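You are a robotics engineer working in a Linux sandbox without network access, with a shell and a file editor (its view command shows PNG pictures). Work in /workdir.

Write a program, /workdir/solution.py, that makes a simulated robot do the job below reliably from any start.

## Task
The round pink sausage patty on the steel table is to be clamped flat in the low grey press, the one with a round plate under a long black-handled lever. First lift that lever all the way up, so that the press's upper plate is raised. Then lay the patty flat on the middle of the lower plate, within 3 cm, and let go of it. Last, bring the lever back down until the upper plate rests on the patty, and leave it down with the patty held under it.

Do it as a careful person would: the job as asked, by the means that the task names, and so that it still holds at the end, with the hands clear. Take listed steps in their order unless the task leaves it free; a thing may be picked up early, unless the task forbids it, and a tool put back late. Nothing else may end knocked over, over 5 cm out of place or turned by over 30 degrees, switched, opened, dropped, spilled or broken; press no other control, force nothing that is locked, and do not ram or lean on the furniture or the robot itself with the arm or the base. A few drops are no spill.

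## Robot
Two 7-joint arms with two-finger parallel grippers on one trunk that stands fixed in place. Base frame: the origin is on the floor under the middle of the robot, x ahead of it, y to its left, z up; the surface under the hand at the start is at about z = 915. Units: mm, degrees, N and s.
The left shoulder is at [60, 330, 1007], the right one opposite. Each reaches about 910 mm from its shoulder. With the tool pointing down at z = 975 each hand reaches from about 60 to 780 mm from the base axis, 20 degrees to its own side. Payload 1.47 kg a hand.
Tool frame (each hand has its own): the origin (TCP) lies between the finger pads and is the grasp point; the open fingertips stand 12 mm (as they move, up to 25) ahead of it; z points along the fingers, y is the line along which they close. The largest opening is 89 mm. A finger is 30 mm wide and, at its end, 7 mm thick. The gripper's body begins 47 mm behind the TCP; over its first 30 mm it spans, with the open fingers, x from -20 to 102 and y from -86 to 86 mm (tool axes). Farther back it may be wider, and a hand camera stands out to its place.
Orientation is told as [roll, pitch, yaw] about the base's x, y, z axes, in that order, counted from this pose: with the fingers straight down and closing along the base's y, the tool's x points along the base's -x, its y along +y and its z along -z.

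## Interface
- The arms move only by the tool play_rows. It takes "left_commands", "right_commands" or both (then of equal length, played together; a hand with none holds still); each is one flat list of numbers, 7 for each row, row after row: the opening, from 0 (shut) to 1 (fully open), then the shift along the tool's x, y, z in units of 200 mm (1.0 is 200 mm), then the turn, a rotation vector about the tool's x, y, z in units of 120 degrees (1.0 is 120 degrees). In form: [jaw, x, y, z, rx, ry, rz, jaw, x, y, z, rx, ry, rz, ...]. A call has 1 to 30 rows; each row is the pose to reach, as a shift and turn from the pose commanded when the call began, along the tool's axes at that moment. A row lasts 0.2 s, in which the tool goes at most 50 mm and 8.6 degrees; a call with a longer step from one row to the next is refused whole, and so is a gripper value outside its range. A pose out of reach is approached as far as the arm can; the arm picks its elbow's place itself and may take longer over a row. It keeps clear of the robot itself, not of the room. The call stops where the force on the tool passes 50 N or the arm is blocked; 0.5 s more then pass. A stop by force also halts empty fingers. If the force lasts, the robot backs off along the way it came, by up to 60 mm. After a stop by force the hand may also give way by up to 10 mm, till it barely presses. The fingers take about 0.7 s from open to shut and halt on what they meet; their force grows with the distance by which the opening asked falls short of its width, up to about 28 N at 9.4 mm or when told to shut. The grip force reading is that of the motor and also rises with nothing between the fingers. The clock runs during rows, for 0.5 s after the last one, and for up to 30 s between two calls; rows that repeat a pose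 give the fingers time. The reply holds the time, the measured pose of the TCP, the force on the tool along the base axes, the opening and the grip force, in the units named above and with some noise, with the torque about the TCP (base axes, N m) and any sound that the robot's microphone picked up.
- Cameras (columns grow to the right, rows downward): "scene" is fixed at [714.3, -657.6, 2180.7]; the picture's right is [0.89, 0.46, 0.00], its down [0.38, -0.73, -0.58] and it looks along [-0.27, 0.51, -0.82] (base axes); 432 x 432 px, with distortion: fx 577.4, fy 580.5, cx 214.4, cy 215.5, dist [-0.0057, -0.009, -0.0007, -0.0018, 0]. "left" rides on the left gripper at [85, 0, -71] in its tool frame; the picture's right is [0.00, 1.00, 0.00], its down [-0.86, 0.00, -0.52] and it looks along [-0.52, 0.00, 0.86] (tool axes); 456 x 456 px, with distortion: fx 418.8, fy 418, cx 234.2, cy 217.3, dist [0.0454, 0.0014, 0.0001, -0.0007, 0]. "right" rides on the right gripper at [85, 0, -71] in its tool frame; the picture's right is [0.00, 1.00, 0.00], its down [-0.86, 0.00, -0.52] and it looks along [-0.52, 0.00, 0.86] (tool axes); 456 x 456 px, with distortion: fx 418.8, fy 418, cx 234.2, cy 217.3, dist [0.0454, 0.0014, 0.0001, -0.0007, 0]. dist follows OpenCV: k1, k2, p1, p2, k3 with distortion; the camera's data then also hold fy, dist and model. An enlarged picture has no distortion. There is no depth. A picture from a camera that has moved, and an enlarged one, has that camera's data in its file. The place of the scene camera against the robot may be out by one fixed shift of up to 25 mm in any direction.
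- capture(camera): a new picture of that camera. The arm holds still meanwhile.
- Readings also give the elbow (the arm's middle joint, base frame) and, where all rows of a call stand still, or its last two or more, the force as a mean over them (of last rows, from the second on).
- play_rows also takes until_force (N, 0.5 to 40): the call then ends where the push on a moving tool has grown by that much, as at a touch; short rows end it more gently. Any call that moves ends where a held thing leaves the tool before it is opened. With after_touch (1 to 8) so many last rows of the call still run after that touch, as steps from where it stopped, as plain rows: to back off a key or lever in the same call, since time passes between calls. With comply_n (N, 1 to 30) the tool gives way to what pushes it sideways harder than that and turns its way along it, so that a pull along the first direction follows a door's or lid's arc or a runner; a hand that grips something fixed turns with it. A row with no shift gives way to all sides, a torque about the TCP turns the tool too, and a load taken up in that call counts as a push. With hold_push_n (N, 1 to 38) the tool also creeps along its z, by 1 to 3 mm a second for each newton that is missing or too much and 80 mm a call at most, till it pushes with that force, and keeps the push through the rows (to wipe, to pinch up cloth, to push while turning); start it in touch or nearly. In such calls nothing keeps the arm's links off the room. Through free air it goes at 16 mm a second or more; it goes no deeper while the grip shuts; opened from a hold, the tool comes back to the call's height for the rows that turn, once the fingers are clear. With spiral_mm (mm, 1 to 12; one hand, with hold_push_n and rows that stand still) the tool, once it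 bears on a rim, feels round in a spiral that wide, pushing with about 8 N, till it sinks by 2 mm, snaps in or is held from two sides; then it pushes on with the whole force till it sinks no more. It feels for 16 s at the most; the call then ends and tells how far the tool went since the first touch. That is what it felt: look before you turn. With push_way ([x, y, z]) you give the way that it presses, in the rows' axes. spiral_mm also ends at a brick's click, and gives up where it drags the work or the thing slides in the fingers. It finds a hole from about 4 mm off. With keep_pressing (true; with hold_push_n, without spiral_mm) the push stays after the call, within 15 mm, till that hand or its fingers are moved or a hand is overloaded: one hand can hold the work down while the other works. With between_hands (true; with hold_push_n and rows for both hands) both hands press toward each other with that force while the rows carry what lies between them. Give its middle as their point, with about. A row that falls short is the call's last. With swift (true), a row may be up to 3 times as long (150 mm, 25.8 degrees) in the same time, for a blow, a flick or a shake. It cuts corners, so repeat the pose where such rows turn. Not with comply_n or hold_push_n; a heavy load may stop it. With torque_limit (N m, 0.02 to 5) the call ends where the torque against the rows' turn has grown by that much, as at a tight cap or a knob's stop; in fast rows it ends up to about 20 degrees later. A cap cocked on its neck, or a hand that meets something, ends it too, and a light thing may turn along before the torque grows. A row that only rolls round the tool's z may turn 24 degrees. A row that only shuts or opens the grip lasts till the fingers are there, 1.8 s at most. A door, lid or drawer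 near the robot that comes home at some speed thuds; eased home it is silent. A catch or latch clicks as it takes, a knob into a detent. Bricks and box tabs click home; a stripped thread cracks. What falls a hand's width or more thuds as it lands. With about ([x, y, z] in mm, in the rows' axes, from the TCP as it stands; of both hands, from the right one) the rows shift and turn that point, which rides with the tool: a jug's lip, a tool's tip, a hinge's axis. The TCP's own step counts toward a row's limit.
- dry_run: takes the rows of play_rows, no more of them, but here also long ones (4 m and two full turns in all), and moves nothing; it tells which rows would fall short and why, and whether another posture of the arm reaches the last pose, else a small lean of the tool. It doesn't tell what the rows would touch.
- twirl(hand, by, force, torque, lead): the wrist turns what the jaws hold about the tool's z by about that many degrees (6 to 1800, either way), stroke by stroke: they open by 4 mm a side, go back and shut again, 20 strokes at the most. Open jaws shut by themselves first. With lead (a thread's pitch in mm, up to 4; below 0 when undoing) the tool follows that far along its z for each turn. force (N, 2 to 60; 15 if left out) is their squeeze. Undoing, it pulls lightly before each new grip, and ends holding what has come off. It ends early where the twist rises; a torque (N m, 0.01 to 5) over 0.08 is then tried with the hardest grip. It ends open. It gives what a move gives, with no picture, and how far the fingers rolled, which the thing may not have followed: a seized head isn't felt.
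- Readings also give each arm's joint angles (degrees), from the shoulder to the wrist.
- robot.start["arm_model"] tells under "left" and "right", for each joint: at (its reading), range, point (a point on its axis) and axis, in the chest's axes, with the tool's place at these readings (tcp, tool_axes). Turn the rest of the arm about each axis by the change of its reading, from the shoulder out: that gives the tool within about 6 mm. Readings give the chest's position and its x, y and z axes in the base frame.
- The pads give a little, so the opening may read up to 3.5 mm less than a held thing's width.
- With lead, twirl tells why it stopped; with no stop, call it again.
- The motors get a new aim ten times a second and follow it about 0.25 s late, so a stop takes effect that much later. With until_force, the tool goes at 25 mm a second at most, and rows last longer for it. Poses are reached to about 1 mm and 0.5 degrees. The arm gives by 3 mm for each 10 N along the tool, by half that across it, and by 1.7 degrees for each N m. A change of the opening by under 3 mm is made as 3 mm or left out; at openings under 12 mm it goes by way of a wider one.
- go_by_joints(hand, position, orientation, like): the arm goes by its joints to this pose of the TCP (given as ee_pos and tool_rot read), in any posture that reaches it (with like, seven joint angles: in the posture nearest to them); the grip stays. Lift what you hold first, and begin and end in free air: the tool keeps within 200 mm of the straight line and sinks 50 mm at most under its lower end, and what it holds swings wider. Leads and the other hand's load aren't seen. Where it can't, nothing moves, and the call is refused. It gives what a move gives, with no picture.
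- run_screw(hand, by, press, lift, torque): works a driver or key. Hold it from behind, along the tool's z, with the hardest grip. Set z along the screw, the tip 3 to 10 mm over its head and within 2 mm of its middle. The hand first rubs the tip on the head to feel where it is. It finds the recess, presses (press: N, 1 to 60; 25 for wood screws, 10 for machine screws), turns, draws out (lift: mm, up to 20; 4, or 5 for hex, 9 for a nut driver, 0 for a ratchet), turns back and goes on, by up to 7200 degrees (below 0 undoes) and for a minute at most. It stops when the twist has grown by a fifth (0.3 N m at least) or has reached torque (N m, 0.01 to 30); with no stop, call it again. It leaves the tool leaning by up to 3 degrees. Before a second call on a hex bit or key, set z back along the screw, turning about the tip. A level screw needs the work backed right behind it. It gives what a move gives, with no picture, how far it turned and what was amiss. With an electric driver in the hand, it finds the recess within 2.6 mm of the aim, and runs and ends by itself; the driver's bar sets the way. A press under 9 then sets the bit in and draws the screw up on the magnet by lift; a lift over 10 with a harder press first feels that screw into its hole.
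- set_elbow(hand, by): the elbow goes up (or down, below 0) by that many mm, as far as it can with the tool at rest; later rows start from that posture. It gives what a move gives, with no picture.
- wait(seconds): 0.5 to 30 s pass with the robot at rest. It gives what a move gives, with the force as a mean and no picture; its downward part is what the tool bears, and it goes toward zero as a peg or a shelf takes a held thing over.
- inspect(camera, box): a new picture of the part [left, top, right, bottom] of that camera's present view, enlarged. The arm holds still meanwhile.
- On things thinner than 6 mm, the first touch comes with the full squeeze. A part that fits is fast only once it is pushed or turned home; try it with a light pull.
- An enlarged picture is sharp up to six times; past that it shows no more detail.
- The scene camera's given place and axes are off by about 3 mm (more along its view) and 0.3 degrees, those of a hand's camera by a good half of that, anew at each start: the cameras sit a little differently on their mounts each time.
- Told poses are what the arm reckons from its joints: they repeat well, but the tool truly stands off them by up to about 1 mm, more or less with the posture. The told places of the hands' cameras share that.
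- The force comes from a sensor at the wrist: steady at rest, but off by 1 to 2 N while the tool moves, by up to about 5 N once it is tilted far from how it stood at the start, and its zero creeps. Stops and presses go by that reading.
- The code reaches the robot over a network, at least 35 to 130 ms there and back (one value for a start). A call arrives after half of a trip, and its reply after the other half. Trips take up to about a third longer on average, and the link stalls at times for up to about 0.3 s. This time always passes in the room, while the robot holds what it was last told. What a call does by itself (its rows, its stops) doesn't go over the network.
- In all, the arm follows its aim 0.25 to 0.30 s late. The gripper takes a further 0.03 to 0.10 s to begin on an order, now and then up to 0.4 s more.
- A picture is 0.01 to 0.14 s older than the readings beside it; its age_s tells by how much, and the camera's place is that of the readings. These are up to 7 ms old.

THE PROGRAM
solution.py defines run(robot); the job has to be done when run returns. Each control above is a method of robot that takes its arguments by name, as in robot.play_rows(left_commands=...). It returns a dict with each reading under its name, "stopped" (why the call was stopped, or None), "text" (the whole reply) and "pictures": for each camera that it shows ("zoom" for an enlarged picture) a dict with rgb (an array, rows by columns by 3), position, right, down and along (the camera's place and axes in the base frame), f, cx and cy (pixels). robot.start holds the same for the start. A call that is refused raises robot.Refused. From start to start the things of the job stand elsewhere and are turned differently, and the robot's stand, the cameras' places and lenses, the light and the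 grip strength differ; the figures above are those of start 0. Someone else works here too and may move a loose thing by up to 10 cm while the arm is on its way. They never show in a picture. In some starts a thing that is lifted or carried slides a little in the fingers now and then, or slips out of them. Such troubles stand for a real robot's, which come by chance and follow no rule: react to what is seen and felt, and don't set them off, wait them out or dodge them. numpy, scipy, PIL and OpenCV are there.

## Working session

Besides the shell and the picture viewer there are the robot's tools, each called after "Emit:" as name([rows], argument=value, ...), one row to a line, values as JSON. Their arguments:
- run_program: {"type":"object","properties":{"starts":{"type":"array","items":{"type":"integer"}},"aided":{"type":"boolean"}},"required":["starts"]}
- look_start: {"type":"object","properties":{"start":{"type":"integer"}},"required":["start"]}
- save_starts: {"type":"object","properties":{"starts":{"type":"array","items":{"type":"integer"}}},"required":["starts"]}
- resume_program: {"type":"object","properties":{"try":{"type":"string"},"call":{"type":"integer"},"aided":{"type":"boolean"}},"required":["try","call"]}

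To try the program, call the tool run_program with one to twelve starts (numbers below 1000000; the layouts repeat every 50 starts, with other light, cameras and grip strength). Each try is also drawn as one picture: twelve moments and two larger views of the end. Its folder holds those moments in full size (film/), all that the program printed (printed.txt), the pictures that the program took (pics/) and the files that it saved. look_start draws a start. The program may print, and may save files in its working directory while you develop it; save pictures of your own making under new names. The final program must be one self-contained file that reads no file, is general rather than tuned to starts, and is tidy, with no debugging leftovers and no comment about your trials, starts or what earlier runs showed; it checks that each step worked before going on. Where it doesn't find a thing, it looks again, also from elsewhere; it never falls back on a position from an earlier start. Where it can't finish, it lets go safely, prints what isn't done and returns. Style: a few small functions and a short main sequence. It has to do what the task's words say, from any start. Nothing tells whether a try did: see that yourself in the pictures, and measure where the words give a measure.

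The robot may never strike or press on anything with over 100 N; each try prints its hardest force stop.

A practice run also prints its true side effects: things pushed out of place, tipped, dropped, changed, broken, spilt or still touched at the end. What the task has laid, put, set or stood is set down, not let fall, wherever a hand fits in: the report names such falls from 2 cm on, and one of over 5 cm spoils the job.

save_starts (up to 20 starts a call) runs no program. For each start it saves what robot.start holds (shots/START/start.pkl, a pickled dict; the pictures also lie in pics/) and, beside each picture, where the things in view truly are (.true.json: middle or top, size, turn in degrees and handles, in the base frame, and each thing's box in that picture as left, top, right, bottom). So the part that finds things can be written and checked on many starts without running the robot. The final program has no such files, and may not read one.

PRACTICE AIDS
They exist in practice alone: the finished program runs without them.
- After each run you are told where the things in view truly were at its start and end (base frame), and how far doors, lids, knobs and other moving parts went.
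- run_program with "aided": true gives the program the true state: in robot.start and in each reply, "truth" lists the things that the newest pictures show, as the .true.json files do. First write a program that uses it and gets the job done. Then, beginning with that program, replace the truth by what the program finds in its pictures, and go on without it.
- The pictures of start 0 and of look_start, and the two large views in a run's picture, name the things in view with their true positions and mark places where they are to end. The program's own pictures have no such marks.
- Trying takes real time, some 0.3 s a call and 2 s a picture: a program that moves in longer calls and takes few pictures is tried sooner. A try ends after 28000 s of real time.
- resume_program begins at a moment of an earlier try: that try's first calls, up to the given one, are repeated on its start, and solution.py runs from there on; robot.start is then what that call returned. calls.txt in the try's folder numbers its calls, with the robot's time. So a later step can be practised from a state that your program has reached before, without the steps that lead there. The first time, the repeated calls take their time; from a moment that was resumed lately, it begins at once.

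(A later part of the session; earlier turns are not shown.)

View /workdir/pics/x.png

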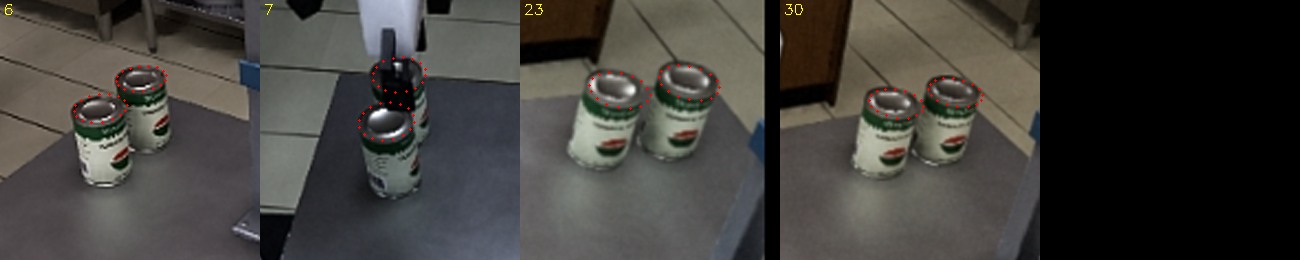

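```bash
cd /workdir && cat build.sh && wc -l src/*.py && cat src/a_model.py src/b_vision.py
```

```text
#!/bin/sh
cd /workdir; cat src/a_model.py src/b_vision.py src/c_plan.py src/d_move.py src/e_job.py > solution.py
[ "$1" = final ] || cat dev/log.py >> solution.py
python3 -c "import ast;ast.parse(open('solution.py').read())"
  302 src/a_model.py
  186 src/b_vision.py
  193 src/c_plan.py
  107 src/d_move.py
  254 src/e_job.py
 1042 total
"""Raise the press's lever, lay the patty on the lower plate and clamp it there.

Lengths are in mm and angles in degrees. The press's own frame has its origin on the floor
under the hinge: u runs toward the handle, v along the hinge and z up.
"""
from collections import namedtuple

import cv2
import numpy as np
from scipy.ndimage import map_coordinates
from scipy.spatial.transform import Rotation

HANDS = ("left", "right")
OTHER = {"left": "right", "right": "left"}
TOOL_DOWN = np.diag([-1.0, 1.0, -1.0])
UP = np.array([0.0, 0.0, 1.0])
CAMERA_PLACE = np.array([85.0, 0.0, -71.0])
CAMERA_AXES = np.array([[0, 1, 0], [-0.857, 0, -0.516], [-0.516, 0, 0.857]])
JAW_OPEN, JAW_CLEAR, JAW_CAGE, JAW_PATTY = 89.0, 56.0, 30.0, 71.5
PAD_MIDDLE = 6.0
PARKED = np.array([0.0, -55.0, 0.0, 80.0, 0.0, 135.0, 0.0])

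TABLE, BASE_TOP, TABLE_FRONT = 915.0, 925.0, 320.0
WORK_MIDDLE = np.array([520.0, 0.0, TABLE])
PLATE, PLATE_RADIUS, NEAR_ENOUGH = np.array([80.0, 0.0, 930.0]), 72.0, 20.0
HINGE = np.array([0.0, 0.0, 962.0])
LEVER_REST, LEVER_UP, LEVER_ON_PATTY, LEVER_EMPTY = 5.0, 100.0, 1.0, -2.0
HINGE_FRICTION = 9000.0
BAR_END, HANDLE_BEND, HANDLE_LENGTH, HANDLE_RADIUS = 233.0, 13.0, 130.0, 11.8
PATTY_RADIUS, PATTY_HEIGHT, TAPER, FRUIT_RADIUS = 38.5, 13.0, 0.095, 37.0
RELAYS = [(u, v, TABLE) for u, v in ((-70, 170), (60, -140), (30, 165), (-65, -150), (200, -140), (200, 150))]
LOOKOUTS = [(u, v, TABLE) for u, v in
            ((20, -200), (-130, -380), (220, -170), (180, 130), (-100, 130), (240, -450), (-230, -120))]

rng = np.random.default_rng(0)


class Trouble(Exception):
    """A step that could not be done."""


# ---------------------------------------------------------------- shapes

def turn(axis, degrees):
    """Rotation matrices about "x", "y" or "z", one for each angle."""
    angles = np.asarray(degrees, float)
    vectors = np.radians(angles).reshape(-1, 1) * np.eye(3)["xyz".index(axis)]
    return Rotation.from_rotvec(vectors).as_matrix().reshape(angles.shape + (3, 3))


def spin(rotation):
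    """The rotation vector of a rotation matrix."""
    return Rotation.from_matrix(rotation).as_rotvec(degrees=True)


def unit(vectors):
    return vectors / np.linalg.norm(vectors, axis=-1, keepdims=True)


def block(u, v, z):
    """A solid is its middle, half sizes, slope and rounding; this one spans three ranges."""
    low, high = np.transpose([u, v, z])
    return (*(low + high) / 2, *(high - low) / 2, 0, 0)


def rod(a, b, radius, half_width=0):
    """A rounded solid from a to b, which have the same v."""
    along = np.subtract(b, a)
    slope = np.arctan2(along[2], along[0])
    return (*np.add(a, b) / 2, np.linalg.norm(along) / 2, half_width, 0, slope, radius)


BASES = [block((-42, 171), (v - 75, v + 75), (TABLE, BASE_TOP)) for v in (0, -420, 341)]
FLOORS = BASES + [block((-385, TABLE_FRONT), (-1500, 640), (700, TABLE))]
BENCH = [
    # the press's hinge
    block((-32, 16), (-33, 33), (925, 979)),
    # the citrus press
    block((-28, 28), (-452, -388), (925, 1152)),
    block((28, 142), (-470, -370), (1035, 1086)),
    rod((12, -420, 1175), (-2, -420, 1245), 14, 26),
    rod((0, -420, 1132), (-45, -420, 1375), 15),
    rod((-45, -420, 1375), (-95, -420, 1490), 17),
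    # the can opener
    block((-30, 10), (320, 362), (925, 1255)),
    block((-35, 122), (303, 378), (1105, 1172)),
    block((35, 66), (312, 450), (1172, 1345)),
    # the tray, the tins, the glass, and the appliances past the citrus press
    block((-356, -120), (-285, 45), (915, 940)),
    block((-275, -205), (-235, -5), (940, 958)),
    block((-340, -160), (330, 560), (915, 1040)),
    block((180, 260), (-630, -550), (915, 1002)),
    block((-385, -290), (-1500, -450), (915, 1050)),
    block((-290, 0), (-1500, -600), (915, 1400)),
    block((0, 320), (-1500, -640), (915, 1000)),
]


def on_lever(angle, along, above=0.0, v=0.0):
    """The place, in the press's frame, of a point that rides on the lever."""
    c, s = np.cos(np.radians(angle)), np.sin(np.radians(angle))
    parts = np.broadcast_arrays(along * c - above * s, v, along * s + above * c)
    return HINGE + np.stack(parts, -1)


def on_handle(angle, along):
    bend = np.radians(HANDLE_BEND)
    return on_lever(angle, BAR_END + along * np.cos(bend), along * np.sin(bend))


def lever_solids(angle):
    return [rod(HINGE, on_handle(angle, 0), 11, 3),
            rod(on_handle(angle, 0), on_handle(angle, HANDLE_LENGTH - 6), HANDLE_RADIUS),
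            rod(on_lever(angle, 47, -14), on_lever(angle, 113, -14), 8, 33)]


def distance(points, solids):
    """How far each point is from the nearest solid, up to 120 mm."""
    u, v, z = points.reshape(-1, 3).T.astype(np.float32, order="C")
    low, high = np.array([[w.min(), w.max()] for w in (u, v, z)]).T
    nearest = np.full(len(u), 120, np.float32)
    for solid in np.array(solids, np.float32):
        middle, half, slope, rounding = solid[:3], solid[3:6], solid[6], solid[7]
        span = (np.linalg.norm(half) if slope else half) + rounding + 120
        if (middle - span > high).any() or (middle + span < low).any():
            continue
        du, dv, dz = u - middle[0], v - middle[1], z - middle[2]
        if slope:
            du, dz = du * np.cos(slope) + dz * np.sin(slope), dz * np.cos(slope) - du * np.sin(slope)
        out = [np.maximum(np.abs(d) - h, 0) for d, h in zip((du, dv, dz), half)]
        nearest = np.minimum(nearest, np.sqrt(out[0] ** 2 + out[1] ** 2 + out[2] ** 2) - rounding)
    return nearest.reshape(points.shape[:-1])


def rest_height(places):
    """How high a patty's middle lies there: on the table, a base or the lower plate, or across an edge."""
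    off_base = distance(places * [1, 1, 0] + TABLE * UP, BASES)
    off_plate = np.linalg.norm((places - PLATE)[..., :2], axis=-1) - PLATE_RADIUS
    return np.maximum(np.interp(off_base, [15, PATTY_RADIUS], [BASE_TOP, TABLE]),
                      np.interp(off_plate, [15, PATTY_RADIUS], [PLATE[2], TABLE]))


class Press:
    """Where the press stands, and what is known to lie around it."""

    def __init__(self, x, y, yaw):
        self.stand = np.array([x, y, yaw])
        self.origin, self.axes = np.array([x, y, 0.0]), turn("z", yaw)
        self.angle, self.fruit, self.patty, self.doubt = LEVER_REST, [], None, 0

    def to_base(self, points):
        return self.origin + np.asarray(points) @ self.axes.T

    def to_own(self, points):
        return (np.asarray(points) - self.origin) @ self.axes

    def solids(self, angle=None):
        fruit = [rod(p, p, FRUIT_RADIUS + 2) for p in map(self.to_own, self.fruit)]
        patty = [] if self.patty is None else [(*self.to_own(self.patty), *[PATTY_RADIUS] * 2, PATTY_HEIGHT, 0, 0)]
        return BENCH + fruit + patty + lever_solids(self.angle if angle is None else angle)


# ---------------------------------------------------------------- the robot's body

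# link, place from the shoulder with all joints at zero (y counts outward), radius
ARM_BALLS = np.array([
    (0, 0, 0, -200, 58), (0, 0, 0, -110, 58), (1, 0, 0, -20, 62), (2, 0, -78, 10, 52),
    (2, 0, -72, 100, 52), (2, 0, 0, 130, 52), (2, 0, 0, 190, 52), (3, 25, 0, 245, 56),
    (3, 52, 0, 293, 58), (4, 45, 62, 300, 52), (4, 0, 55, 375, 52), (4, -25, 0, 410, 50),
    (5, -25, 0, 475, 48), (5, -25, 15, 535, 52), (5, -25, 35, 590, 52), (5, -25, 30, 635, 56),
    (6, -35, -10, 635, 50), (6, -70, 0, 635, 48), (6, -101, 0, 612, 42), (6, -101, 0, 665, 42)], float)
BALL_KILOS, HAND_KILOS = {5: 1.9, 8: 1.6, 11: 1.7, 14: 1.3, 19: 1.3}, 1.1
GRAVITY = -9.81 * UP
JOINT_TORQUES = 1000 * np.array([48.5, 48.5, 29, 29, 29, 19, 19])
FINGER_BALLS = 14


def fingertip(opening):
    """How far the fingertips stand ahead of the TCP."""
    return np.sqrt(55 ** 2 - (opening / 2 - 9) ** 2) - 30


def hand_balls(opening):
    """Balls that cover the gripper, fingers first: place, radius and the gap each should keep."""
    half, tip = opening / 2, fingertip(opening)
    fingers = [(x, half + 3.5, tip - 4.5, 4.5, 7) for x in (-11, 0, 11)]
    fingers += [(x, half + 7, tip - back, 8.5, 7) for x in (-7.5, 7.5) for back in (17, 31)]
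    body = [(0, half + out, tip - back, 13, 15) for out, back in ((14, 47), (26, 62), (36, 76))]
    body += [(0, 28, -68, 26, 18), (0, 22, -100, 33, 18), (0, 12, -135, 39, 18)]
    middle = [(0, 0, -68, 24, 18), (0, 0, -170, 48, 20), (-42, 0, -93, 22, 15),
              (-42, 0, -110, 22, 15), (93, 0, -82, 21, 18), (65, 0, -105, 12, 18)]
    mirror = np.array([1, -1, 1, 1, 1])
    return np.vstack([fingers, fingers * mirror, body, body * mirror, middle])


def carried(points, place, axes):
    """Points of the tool's frame in the base frame, for many poses at once."""
    return place[..., None, :] + points @ np.swapaxes(axes, -1, -2)


class Arm:
    """Kinematics of one arm, for many postures at once."""

    def __init__(self, start, hand):
        model = start["arm_model"][hand]
        chest, origin = np.array(start["chest axes"]), np.array(start["chest position"])
        self.at, self.limits = np.array(model["at"]), np.array(model["range"]).T
        self.points = np.array(model["point"]) @ chest + origin
        self.axes = unit(np.array(model["axis"]) @ chest)
        self.tcp = np.array(model["tcp"]) @ chest + origin
        self.tool = Rotation.from_matrix((np.array(model["tool_axes"]) @ chest).T).as_matrix()
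        self.shoulder = self.points[0]
        self.link = ARM_BALLS[:, 0].astype(int)
        upright = self.shoulder + ARM_BALLS[:, 1:4] * [1, np.sign(self.shoulder[1]), 1]
        turns, shifts = (part[0, self.link] for part in self.links(np.zeros((1, 7))))
        self.ball_places = np.einsum("bji,bj->bi", turns, upright - shifts)

    def links(self, q):
        """Each link's turn and shift from where it was at the start."""
        turns, shifts = [np.tile(np.eye(3), (len(q), 1, 1))], [np.zeros((len(q), 3))]
        for point, axis, angle in zip(self.points, self.axes, np.radians(q - self.at).T):
            cross, angle = np.cross(np.eye(3), axis), angle[:, None, None]
            joint = np.eye(3) + np.sin(angle) * cross + (1 - np.cos(angle)) * (cross @ cross)
            turns.append(turns[-1] @ joint)
            shifts.append(shifts[-1] + (turns[-2] - turns[-1]) @ point)
        return np.stack(turns, 1), np.stack(shifts, 1)

    def pose(self, q):
        """The tool's place and axes, and the places of the balls that cover the arm."""
        turns, shifts = self.links(q)
        balls = np.einsum("nbij,bj->nbi", turns[:, self.link], self.ball_places) + shifts[:, self.link]
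        return turns[:, 7] @ self.tcp + shifts[:, 7], turns[:, 7] @ self.tool, balls

    def joints(self, q):
        """The tool's place and axes, and each joint's place and axis."""
        turns, shifts = self.links(q)
        points = np.einsum("njab,jb->nja", turns[:, :7], self.points) + shifts[:, :7]
        spins = np.einsum("njab,jb->nja", turns[:, :7], self.axes)
        return turns[:, 7] @ self.tcp + shifts[:, 7], turns[:, 7] @ self.tool, points, spins

    def strength(self, q, force):
        """How many times a force on the tool the joints could bear, on top of the arm's own weight."""
        tcp, tool, points, spins = self.joints(q)

        def torques(at, push, link=7):
            return (np.cross(at[:, None] - points, push[..., None, :]) * spins).sum(2) * (np.arange(7) < link)

        balls = self.pose(q)[2]
        weight = torques(tcp - 110 * tool[..., 2], HAND_KILOS * GRAVITY)
        weight += sum(torques(balls[:, i], kilos * GRAVITY, self.link[i]) for i, kilos in BALL_KILOS.items())
        load = torques(tcp, force)
        return ((JOINT_TORQUES - weight * np.sign(load)) / np.maximum(np.abs(load), 1)).min(1)

    def solve(self, q, place, axes, rounds):
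        """Postures that reach the poses with the least joint motion from q, and how far they miss."""
        for _ in range(rounds):
            tcp, tool, points, spins = self.joints(q)
            effect = np.concatenate([np.cross(spins, tcp[:, None] - points) / 300, spins], 2)
            error = np.c_[(place - tcp) / 300, np.cross(tool, axes, axis=1).sum(2) / 2]
            weight = np.swapaxes(effect, 1, 2) @ effect + 1e-3 * np.eye(6)
            step = np.degrees(effect @ np.linalg.solve(weight, error[..., None]))[..., 0]
            q = np.clip(q + step / np.maximum(1, np.abs(step).max(1, keepdims=True) / 30), *self.limits)
        return q, np.linalg.norm(place - tcp, axis=1) + 100 * np.linalg.norm(tool - axes, axis=(1, 2))

    def spare_reach(self, place, axes):
        """How much farther the wrist could be stretched at these poses."""
        offset = place - 247 * axes[..., 2] - self.shoulder
        along = (offset * axes[..., 2]).sum(-1)
        across = np.sqrt(np.maximum((offset ** 2).sum(-1) - along ** 2, 0))
        return 646 - np.hypot(along, across - 76)


class Space:
    """What one arm has to keep clear of. Room is 1 where all gaps are as wide as wanted, 0 at a touch."""

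    def __init__(self, press, arm, other, other_q, opening, least_gap=0.0):
        self.press, self.arm, self.hand = press, arm, hand_balls(opening)
        self.gaps = np.maximum(self.hand[:, 4], least_gap)
        self.graze = np.outer(self.gaps < 10, 6 * UP)
        place, axes, balls = other.pose(other_q[None])
        hand = carried(np.array([[0, 0, -40], [0, 0, -130], [80, 0, -85]]), place, axes)
        places = press.to_own(np.r_[balls[0], hand[0]])
        self.robot = [rod(p, p, r) for p, r in zip(places, np.r_[ARM_BALLS[:, 4], 90, 65, 35])]
        self.robot += [rod(*press.to_own([[0, 0, 700], [0, 0, 1600]]), 32),
                       rod(*press.to_own([[0, 0, 1660], [0, 0, 1900]]), 130)]

    def hand_room(self, place, axes, angle=None):
        balls = self.press.to_own(carried(self.hand[:, :3], place, axes))
        floor = distance(balls + self.graze, FLOORS)
        gaps = np.minimum(floor, distance(balls, self.press.solids(angle) + self.robot))
        return ((gaps - self.hand[:, 3]) / self.gaps).min(1)

    def arm_room(self, q, angle=None):
        place, axes, balls = self.arm.pose(q)
        moving, radius = balls[:, 3:], ARM_BALLS[3:, 4]
        gaps = distance(self.press.to_own(moving), self.press.solids(angle) + self.robot + FLOORS)
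        x, y, z = np.moveaxis(moving, -1, 0)
        gaps = np.minimum.reduce([gaps, x + 330, 780 - np.abs(y), z - 760]) - radius
        body = self.hand[FINGER_BALLS - 1:]
        apart = np.linalg.norm(carried(body[:, :3], place, axes)[:, :, None] - balls[:, None, :14], axis=3)
        own = (apart - body[:, 3, None] - ARM_BALLS[:14, 4]).min((1, 2))
        return np.minimum(gaps.min(1), own) / 40


# ---------------------------------------------------------------- seeing

def project(picture, points):
    """Row and column at which a picture shows points of the base frame."""
    frame = np.array([picture["right"], picture["down"], picture["along"]])
    x, y, depth = np.moveaxis((points - picture["position"]) @ frame.T, -1, 0)
    x, y = x / np.maximum(depth, 1), y / np.maximum(depth, 1)
    k1, k2, p1, p2 = picture.get("dist", np.zeros(4))[:4]
    square = np.minimum(x * x + y * y, 1)
    gain = 1 + (k1 + k2 * square) * square + 2 * (p1 * y + p2 * x)
    return np.array([picture["cy"] + picture.get("fy", picture["f"]) * (y * gain + p1 * square),
                     picture["cx"] + picture["f"] * (x * gain + p2 * square)])


def sample(image, pixels):
    return map_coordinates(image, pixels, order=1)


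def blur(image, picture, place, size):
    """The image smoothed over a length that is measured at the given place."""
    pixels = size * picture["f"] / np.linalg.norm(place - picture["position"])
    return cv2.GaussianBlur(image, (0, 0), max(pixels, 0.7))


def brightness(picture):
    return np.log(picture["rgb"].max(2).astype(np.float32) + 20)


def pinkness(picture):
    red, green, blue = np.moveaxis(picture["rgb"].astype(np.float32), 2, 0)
    not_orange = np.minimum((red - green - 1.3 * (green - blue)) / 10, (blue - 0.35 * red) / 10)
    return ((red - green) / (red + 40) / 0.2).clip(0, 1) * not_orange.clip(0, 1)


def orangeness(picture):
    red, green, blue = np.moveaxis(picture["rgb"].astype(np.float32), 2, 0)
    return ((red - blue) / (red + 40) / 0.3 - 1).clip(0, 1) * (green > blue)


def grid(*ranges):
    return np.stack(np.meshgrid(*ranges, indexing="ij"), -1).reshape(-1, len(ranges))


def ring(radius, count):
    return turn("z", np.arange(count) * 360 / count) @ [radius, 0, 0]


def posed(stands, points):
    """Points of the press's frame in the base frame, for rows of the press's x, y and yaw."""
    return carried(points, stands * [1, 1, 0], turn("z", stands[:, 2]))


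def edge_match(picture, image, places, ways):
    """How well the image's edges run along the given ways at these places."""
    pixels = project(picture, places)
    along = project(picture, places + unit(ways)) - pixels
    along /= np.maximum(np.hypot(*along), 1e-6)
    slope = [sample(part, pixels) for part in np.gradient(image)]
    across = np.abs(slope[0] * along[1] - slope[1] * along[0])
    lengthwise = np.abs(slope[0] * along[0] + slope[1] * along[1])
    return (np.sqrt(across) - np.sqrt(lengthwise)).mean(-1)


def rod_match(picture, image, axis):
    """How well the image shows both sides of a part of the lever, given as points on its axis."""
    way = axis[..., -1:, :] - axis[..., :1, :]
    across = HANDLE_RADIUS * unit(np.cross(way, axis - picture["position"]))
    return edge_match(picture, image, np.concatenate([axis + across, axis - across], -2), way)


def lever_axes(angle):
    return on_lever(angle, np.linspace(50, 220, 8)), on_handle(angle, np.linspace(10, 120, 8))


def press_match(picture, image, stands):
    """How well the image shows the closed press at each stand; every part of it has to show."""
    corners = np.array([[-41, -74.5, 0], [169, -74.5, 0], [169, 74.5, 0], [-41, 74.5, 0]]) + BASE_TOP * UP
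    sides = np.roll(corners, 1, 0) - corners
    outline = (corners + np.linspace(0.07, 0.93, 8)[:, None, None] * sides).reshape(-1, 3)
    rim, turned = ring(PLATE_RADIUS, 24), stands * [0, 0, 1]
    parts = [edge_match(picture, image, posed(stands, outline), posed(turned, np.tile(sides, (8, 1)))),
             edge_match(picture, image, posed(stands, PLATE + rim), posed(turned, np.cross(UP, rim)))]
    parts += [rod_match(picture, image, posed(stands, axis)) for axis in lever_axes(LEVER_REST)]
    return np.sqrt(np.maximum(parts, 0)).mean(0) ** 2


def press_guesses(picture):
    """Stands at which a dark handle would lie at the end of a brighter bar."""
    handle = on_handle(LEVER_REST, np.array([65, 15, 115]))
    bar = on_lever(LEVER_REST, np.array([218, 170, 120, 60]), 8)
    image = blur(brightness(picture), picture, WORK_MIDDLE, 3)
    spots = grid(np.arange(50, 1150, 6), np.arange(-600, 600, 6), [handle[0, 2]])
    level = sample(image, project(picture, spots))
    spots = spots[(level > 0) & (level < np.percentile(level[level > 0], 45))]
    found = []
    for yaw in np.arange(0, 360, 1.5):
        shifts = (np.r_[handle, bar] - handle[0]) @ turn("z", yaw).T
        level = sample(image, project(picture, spots[:, None] + shifts))
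        contrast = np.minimum(np.median(level[:, 3:], 1) - level[:, :3].max(1), level[:, 3] - level[:, 1])
        hinges = spots[(contrast > 0.65) & (level.min(1) > 0), :2] - turn("z", yaw)[:2, 0] * handle[0, 0]
        hinges = hinges[(hinges[:, 0] > 250) & (np.hypot(*hinges.T) < 950)]
        found.append(np.c_[hinges, np.full(len(hinges), yaw)])
    return np.concatenate(found)


def fit_press(picture, stands):
    """The press that matches best at or near the given stands, or None if it doesn't show."""
    if not len(stands):
        return None
    for size in (4, 4, 2.5, 2.5, 1.5, 1, 1):
        image = blur(brightness(picture), picture, WORK_MIDDLE, size)
        batches = np.array_split(stands, len(stands) // 2000 + 1)
        match = np.concatenate([press_match(picture, image, batch) for batch in batches])
        best = stands[np.argsort(-match)[:12]]
        steps = rng.normal(0, 0.6 * size, (480, 3)) * [1, 1, 0.3]
        steps[:, :2] -= 120 * np.radians(steps[:, 2:]) * turn("z", best[0, 2])[:2, 1]
        stands = np.r_[best, np.tile(best, (40, 1)) + steps]
    return Press(*best[0]) if match.max() > 0.13 else None


def lever_angle(picture, press):
    """The angle at which a picture shows the lever, or None."""
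    angles = np.arange(-4, 108, 0.5)
    image = blur(brightness(picture), picture, WORK_MIDDLE, 2.5)
    bar, handle = (press.to_base(axis) for axis in lever_axes(angles[:, None]))
    light, dark = (np.median(sample(image, project(picture, axis)), 1) for axis in (bar, handle))
    match = (rod_match(picture, image, bar) + rod_match(picture, image, handle)) * (light > dark) * (dark > 0)
    return angles[match.argmax()] if match.max() > 0.2 else None


def disc_steps(picture, image, centres, radius, height, width):
    """How far the image steps down along the outline of a tapered disc that stands at each centre.

    On the near side the step may lie past the disc's mirror image in the steel."""
    out, sight = ring(1, 36), picture["position"] - centres
    lean = ((sight @ out.T - radius) * height / sight[:, 2:] / (TAPER * radius))[..., None]
    foot, to_top = centres[:, None] + radius * out, height * UP - TAPER * radius * out
    rim = foot + to_top * (lean < -1)
    mirrored = rim + to_top * [1, 1, -1] * (lean > 1)
    deep, inner, outer, past = (sample(image, project(picture, places + d * out))
                                for places, d in ((rim, -14), (rim, -width), (rim, width), (mirrored, width)))
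    return (np.minimum(inner, deep + 0.15) - (outer + past) / 2).clip(0.05, 0.7)


def find_disc(picture, image, centres, radius, height):
    """The best place for a disc, at or near the given centres, and the share of its outline that shows."""
    fill = sample(blur(image, picture, centres.mean(0), 15), project(picture, centres))
    centres = centres[fill >= min(0.1, fill.max())]
    for width in (5, 3, 2, 2):
        smooth = blur(image, picture, centres.mean(0), width / 2)
        best = centres[disc_steps(picture, smooth, centres, radius, height, width).sum(1).argmax()]
        centres = best + grid(*[np.linspace(-1, 1, 13) * width] * 2, [0])
    return best, (disc_steps(picture, smooth, best[None], radius, height, 4) > 0.3).mean()


def on_bench(press, near=WORK_MIDDLE, within=1000):
    """Places on the table, and on the press's base and lower plate, at which a thing may lie."""
    own = grid(np.arange(-370, TABLE_FRONT, 4), np.arange(-640, 640, 4), [TABLE])
    own[:, 2] = rest_height(own)
    places = press.to_base(own)
    return places[(places[:, 0] < 950) & (np.linalg.norm(places - near, axis=1) < within)]


def apart_from(places, spots, gap):
    for spot in spots:
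        places = places[np.linalg.norm(places - spot, axis=1) > gap]
    return places


def find_patty(picture, places, least=0.5):
    """The middle of the patty's underside, if the picture shows it at or near one of the places."""
    place, shown = find_disc(picture, pinkness(picture), places, PATTY_RADIUS, PATTY_HEIGHT)
    return place if shown >= least else None


def note_fruit(picture, press):
    """Enter the orange halves among the press's surroundings, as far as the picture shows them."""
    places, image = on_bench(press), orangeness(picture)
    for _ in range(3):
        place, shown = find_disc(picture, image, places, FRUIT_RADIUS, FRUIT_RADIUS / 3)
        places = apart_from(places, [place], 1.8 * FRUIT_RADIUS)
        sight = place + np.arange(5, 700, 10)[:, None] * unit(picture["position"] - place)
        if shown > 0.5 and distance(press.to_own(sight), BENCH + BASES).min() > 4:
            press.fruit = [old for old in press.fruit if np.linalg.norm(old - place) > FRUIT_RADIUS] + [place]
```

```bash
cd /workdir && cat src/c_plan.py
```

```text
# ---------------------------------------------------------------- planning

# A task turns rows of choices (numbers from 0 to 1) into ways: tool poses, the force on the tool at
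# each of them, the room that only the task can judge, a cost, and the lever's angle at each pose.
Task = namedtuple("Task", "ways size opening least_gap", defaults=[0.0])
Ways = namedtuple("Ways", "places axes forces room cost angles")
Plan = namedtuple("Plan", "score room hand choice q places axes")
HOPELESS, LEAST_ROOM = -0.6, 0.15
# ever harder searches, each with the room that makes the next one needless
EFFORTS = ((1, 0.9), (4, 0.7), (6, 0.55), (6, 0.4), (6, 0.0))


def between(low, high, share):
    return low + (high - low) * share


def screen(space, ways):
    """The ways, with the room that the gripper and the arm's length leave on each."""
    reach = space.arm.spare_reach(ways.places, ways.axes).min(1)
    room = np.minimum(ways.room, reach / np.where(reach > 0, 20, 60)).clip(max=1)
    for k, angle in enumerate(ways.angles):
        live = np.flatnonzero(room > HOPELESS)
        if len(live):
            room[live] = np.minimum(room[live], space.hand_room(ways.places[live, k], ways.axes[live, k], angle))
    return ways._replace(room=room)


def rate(space, ways, q, rounds):
    """Follow each way from the posture nearest to q: the least room on it, and its first posture."""
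    arm, room = space.arm, ways.room.copy()
    first = arm.solve(q, ways.places[:, 0], ways.axes[:, 0], rounds)[0]
    q = first.copy()
    for k, angle in enumerate(ways.angles):
        live = np.flatnonzero(room > HOPELESS)
        if not len(live):
            break
        solved, miss = arm.solve(q[live], ways.places[live, k], ways.axes[live, k], 5)
        jump = np.abs(solved - q[live]).max(1)
        spare = np.minimum(solved - arm.limits[0], arm.limits[1] - solved).min(1)
        strength = arm.strength(solved, ways.forces[live, k]) ** 2
        room[live] = np.minimum.reduce([room[live], space.arm_room(solved, angle), (spare - 10) / 14,
                                        (4 - miss) / 2, (60 - jump) / 20, strength])
        q[live] = solved
    return room, first


def merit(room, cost):
    return np.minimum(room, room / (1 + cost))


def search(hand, space, task, q_now, effort):
    """The best way found for one hand: random choices first, then choices near the best ones."""
    choices, seeds, found = rng.random((4000 * effort, task.size)), None, []
    for spread in np.geomspace(0.14, 0.015, 4 * effort):
        ways = screen(space, task.ways(choices))
        order = np.argsort(rng.random(len(choices)) * 0.3 - merit(ways.room, ways.cost))
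        picks = np.repeat(order[:100 * effort], 5) if seeds is None else order[:250]
        q = rng.uniform([-80, -50, -70, 40, -120, 0, -150], [80, 50, 70, 140, 120, 140, 150], (len(picks), 7))
        if seeds is not None:
            q = seeds[picks] + rng.normal(0, 5 + 120 * spread, q.shape)
        tried = Ways(*(part[picks] for part in ways[:-1]), ways.angles)
        room, q = rate(space, tried, q, 18 if seeds is None else 8)
        score = merit(room, tried.cost + np.abs(q - q_now).sum(1) / 4000)
        found += [Plan(score[i], room[i], hand, choices[picks[i]], q[i], tried.places[i], tried.axes[i])
                  for i in np.argsort(-score)[:8]]
        found = sorted(found, key=lambda plan: -plan.score)[:8]
        if found[0].room <= HOPELESS:
            break
        choices = np.repeat([plan.choice for plan in found], 50, 0)
        choices = (choices + rng.normal(0, spread, choices.shape) * rng.exponential(1, choices.shape)).clip(0, 1)
        seeds = np.repeat([plan.q for plan in found], 50, 0)
    return found[0]


def joint_route(space, q_from, q_to, straight):
    """Corner postures of a short and free path between two postures, or None."""
    def rooms(q):
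        place, axes, _ = space.arm.pose(q)
        return np.minimum(space.hand_room(place, axes), space.arm_room(q)), place

    shares = np.linspace(0, 3, 46)
    blend = np.maximum(0, 1 - np.abs(shares[:, None] - np.arange(4)))
    ends = rooms(np.array([q_from, q_to]))[0]
    wanted = np.minimum(1.3, np.minimum(ends[0] + 1.5 * shares, ends[1] + 1.5 * (3 - shares)) - 0.15)
    best = np.linspace(q_from, q_to, 4)[None]
    if not straight:
        best[0, 1:3] += rng.normal(0, 15, (2, 7))
    for spread in (0, 15, 35, 20, 50, 25, 15, 35, 10, 15, 6, 10, 4):
        routes = np.tile(best, (12 if spread else 1, 1, 1))
        routes[len(best):, 1:3] += rng.normal(0, spread, (len(routes) - len(best), 2, 7))
        routes[:, 1:3] = routes[:, 1:3].clip(space.arm.limits[0] + 12, space.arm.limits[1] - 12)
        room, place = rooms((blend @ routes).reshape(-1, 7))
        room, place = room.reshape(len(routes), -1), place.reshape(len(routes), -1, 3)
        short = np.maximum(wanted - room, 0)
        length = np.linalg.norm(np.diff(place, axis=1), axis=2).sum(1) + np.abs(np.diff(routes, axis=1)).sum((1, 2))
        order = np.argsort((short + 4 * short ** 2).sum(1) + length / 1000)
        best = routes[order[:8]]
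        if not spread and not short.any():
            break
    return best[0] if (room[order[0]] >= np.minimum(wanted, 0.5) - 0.1).all() else None


def split_route(corners):
    """Postures along a route, near enough to each other for the arm to keep to it."""
    return np.concatenate([np.linspace(a, b, int(np.abs(b - a).max() / 35) + 2)[1:]
                           for a, b in zip(corners, corners[1:])])


def view_task(press, target):
    """Ways to point a hand's camera at a place from above."""
    def ways(choices):
        heading, lean, roll, far = choices.T
        camera = turn("z", 360 * heading) @ turn("y", 40 * lean) @ turn("z", 360 * roll) @ TOOL_DOWN
        axes = camera @ Rotation.from_matrix(CAMERA_AXES).as_matrix()
        places = target - between(360, 460, far)[:, None] * camera[:, :, 2] - axes @ CAMERA_PLACE
        cost = 0.3 * lean + 0.1 * far
        return Ways(places[:, None], axes[:, None], 0 * places[:, None], np.ones_like(cost), cost, [press.angle])
    return Task(ways, 4, JAW_OPEN, 45 + press.doubt)


def cage_poses(press, choices, angles, shares):
    """Tool poses with one finger on each face of the handle, at these angles of the lever."""
    side, flip, along, slant_a, slant_b, roll_a, roll_b = choices.T[..., None]
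    slant = between(-60, 60, between(slant_a, slant_b, shares))
    roll = between(-32, 32, between(roll_a, roll_b, shares))
    crosswise = turn("x", 90 + 180 * (side > 0.5)) @ turn("z", 180 * (flip > 0.5))
    axes = press.axes @ turn("y", -angles - HANDLE_BEND) @ turn("x", roll) @ turn("z", slant) @ crosswise
    places = press.to_base(on_handle(angles, between(28, HANDLE_LENGTH - 30, along)))
    return places - PAD_MIDDLE * axes[..., 2], axes


def lever_task(press, goal):
    """Ways to come up to the handle, swing it to the goal angle and leave it."""
    shares = np.r_[0, 0, np.linspace(0, 1, 11), 1, 1]
    back = np.r_[90, 45, np.zeros(11), 45, 90]
    angles = between(press.angle, goal, shares)

    def ways(choices):
        places, axes = cage_poses(press, choices, angles, shares)
        rolls = (2 * choices[:, 5:7] - 1) ** 2
        slants = (2 * choices[:, 3:5] - 1) ** 2
        cost = 0.5 * (1 - choices[:, 2]) + 0.2 * rolls.sum(1) + 0.08 * slants.sum(1)
        onward = np.cross(places - press.to_base(HINGE), press.axes[:, 1]) * np.sign(goal - press.angle)
        forces = -HINGE_FRICTION * onward / (onward ** 2).sum(2, keepdims=True) * (back == 0)[:, None]
        return Ways(places - back[:, None] * axes[..., 2], axes, forces, np.ones_like(cost), cost, angles)
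    return Task(ways, 7, JAW_CLEAR)


def pinch_offset(tilt):
    """Where the TCP stands from the middle of the patty's underside, before the tool's yaw."""
    lean = np.radians(np.maximum(np.abs(tilt), 0.01))
    toward = np.where(tilt < 0, -1.0, 1.0)
    overlap = (np.minimum(9 / np.tan(lean), 30 * np.cos(lean)) - 9 * np.tan(lean)) / 2
    corner = np.stack([-15 * toward, 0 * tilt, np.full_like(tilt, fingertip(JAW_PATTY))], -1)
    rest = np.stack([toward * overlap, 0 * tilt, np.full_like(tilt, 2.0)], -1)
    return rest - np.einsum("nij,nj->ni", turn("y", tilt) @ TOOL_DOWN, corner)


def judge_track(press, track, closing):
    """The room for the patty on each track, and a cost for passing over things or pinching along a slope."""
    own = press.to_own(track[:, LIFTED + 1:OVER])
    rim = own[:, :, None] + ring(PATTY_RADIUS - 6, 12) + 6 * UP
    gap = np.minimum(distance(rim, press.solids()).min(2) - 6, TABLE_FRONT - 15 - own[..., 0])
    overhang = 1 - distance(own * [1, 1, 0] + BASE_TOP * UP, press.solids()) / PATTY_RADIUS
    left, right = (rest_height(press.to_own(track[:, GRASP] + side * closing)) for side in (-25, 25))
    return gap.min(1) / 8, 2 * overhang.clip(0).mean(1) + np.abs(left - right) / 5


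HOVER, NEAR, GRASP, LIFTED, OVER, LAID = 0, 1, 2, 3, 11, 12


def patty_task(press, patty, goal):
    """Ways to pinch the patty by its rim, carry it flat and low to the goal or just beside it, and leave it."""
    shares = np.r_[0, 0, 0, np.linspace(0, 1, 9), 1, 1, 1]
    back = np.r_[85, 35, np.zeros(11), 40, 85]

    def ways(choices):
        tilt, yaw, swing, high, bow_x, bow_y, aside, side = choices.T
        tilt, swing = between(-52, 52, tilt), between(-130, 130, swing)
        bow = np.c_[between(-170, 170, bow_x), between(-170, 170, bow_y), 0 * high]
        aside = np.maximum(2 * aside - 1, 0)
        end = goal + 14 * aside[:, None] * turn("z", 360 * side)[:, :, 0]
        track = between(patty, end[:, None], shares[:, None]) + bow[:, None] * (4 * shares * (1 - shares))[:, None]
        track[:, LIFTED:OVER + 1, 2] = TABLE + between(27, 45, high)[:, None]
        heading = turn("z", between(-200, 200, yaw)[:, None] + swing[:, None] * shares)
        axes = heading @ (turn("y", tilt) @ TOOL_DOWN)[:, None]
        places = track + np.einsum("ntij,nj->nti", heading, pinch_offset(tilt)) - back[:, None] * axes[..., 2]
        room, cost = judge_track(press, track, axes[:, GRASP, :, 1])
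        cost += 0.4 * (tilt / 50) ** 2 + 0.1 * (swing / 130) ** 2 + np.linalg.norm(bow, axis=1) / 1500
        return Ways(places, axes, 0 * places, room, cost + 0.12 * high + 0.3 * aside, [press.angle] * len(shares))
    return Task(ways, 8, JAW_OPEN)
```

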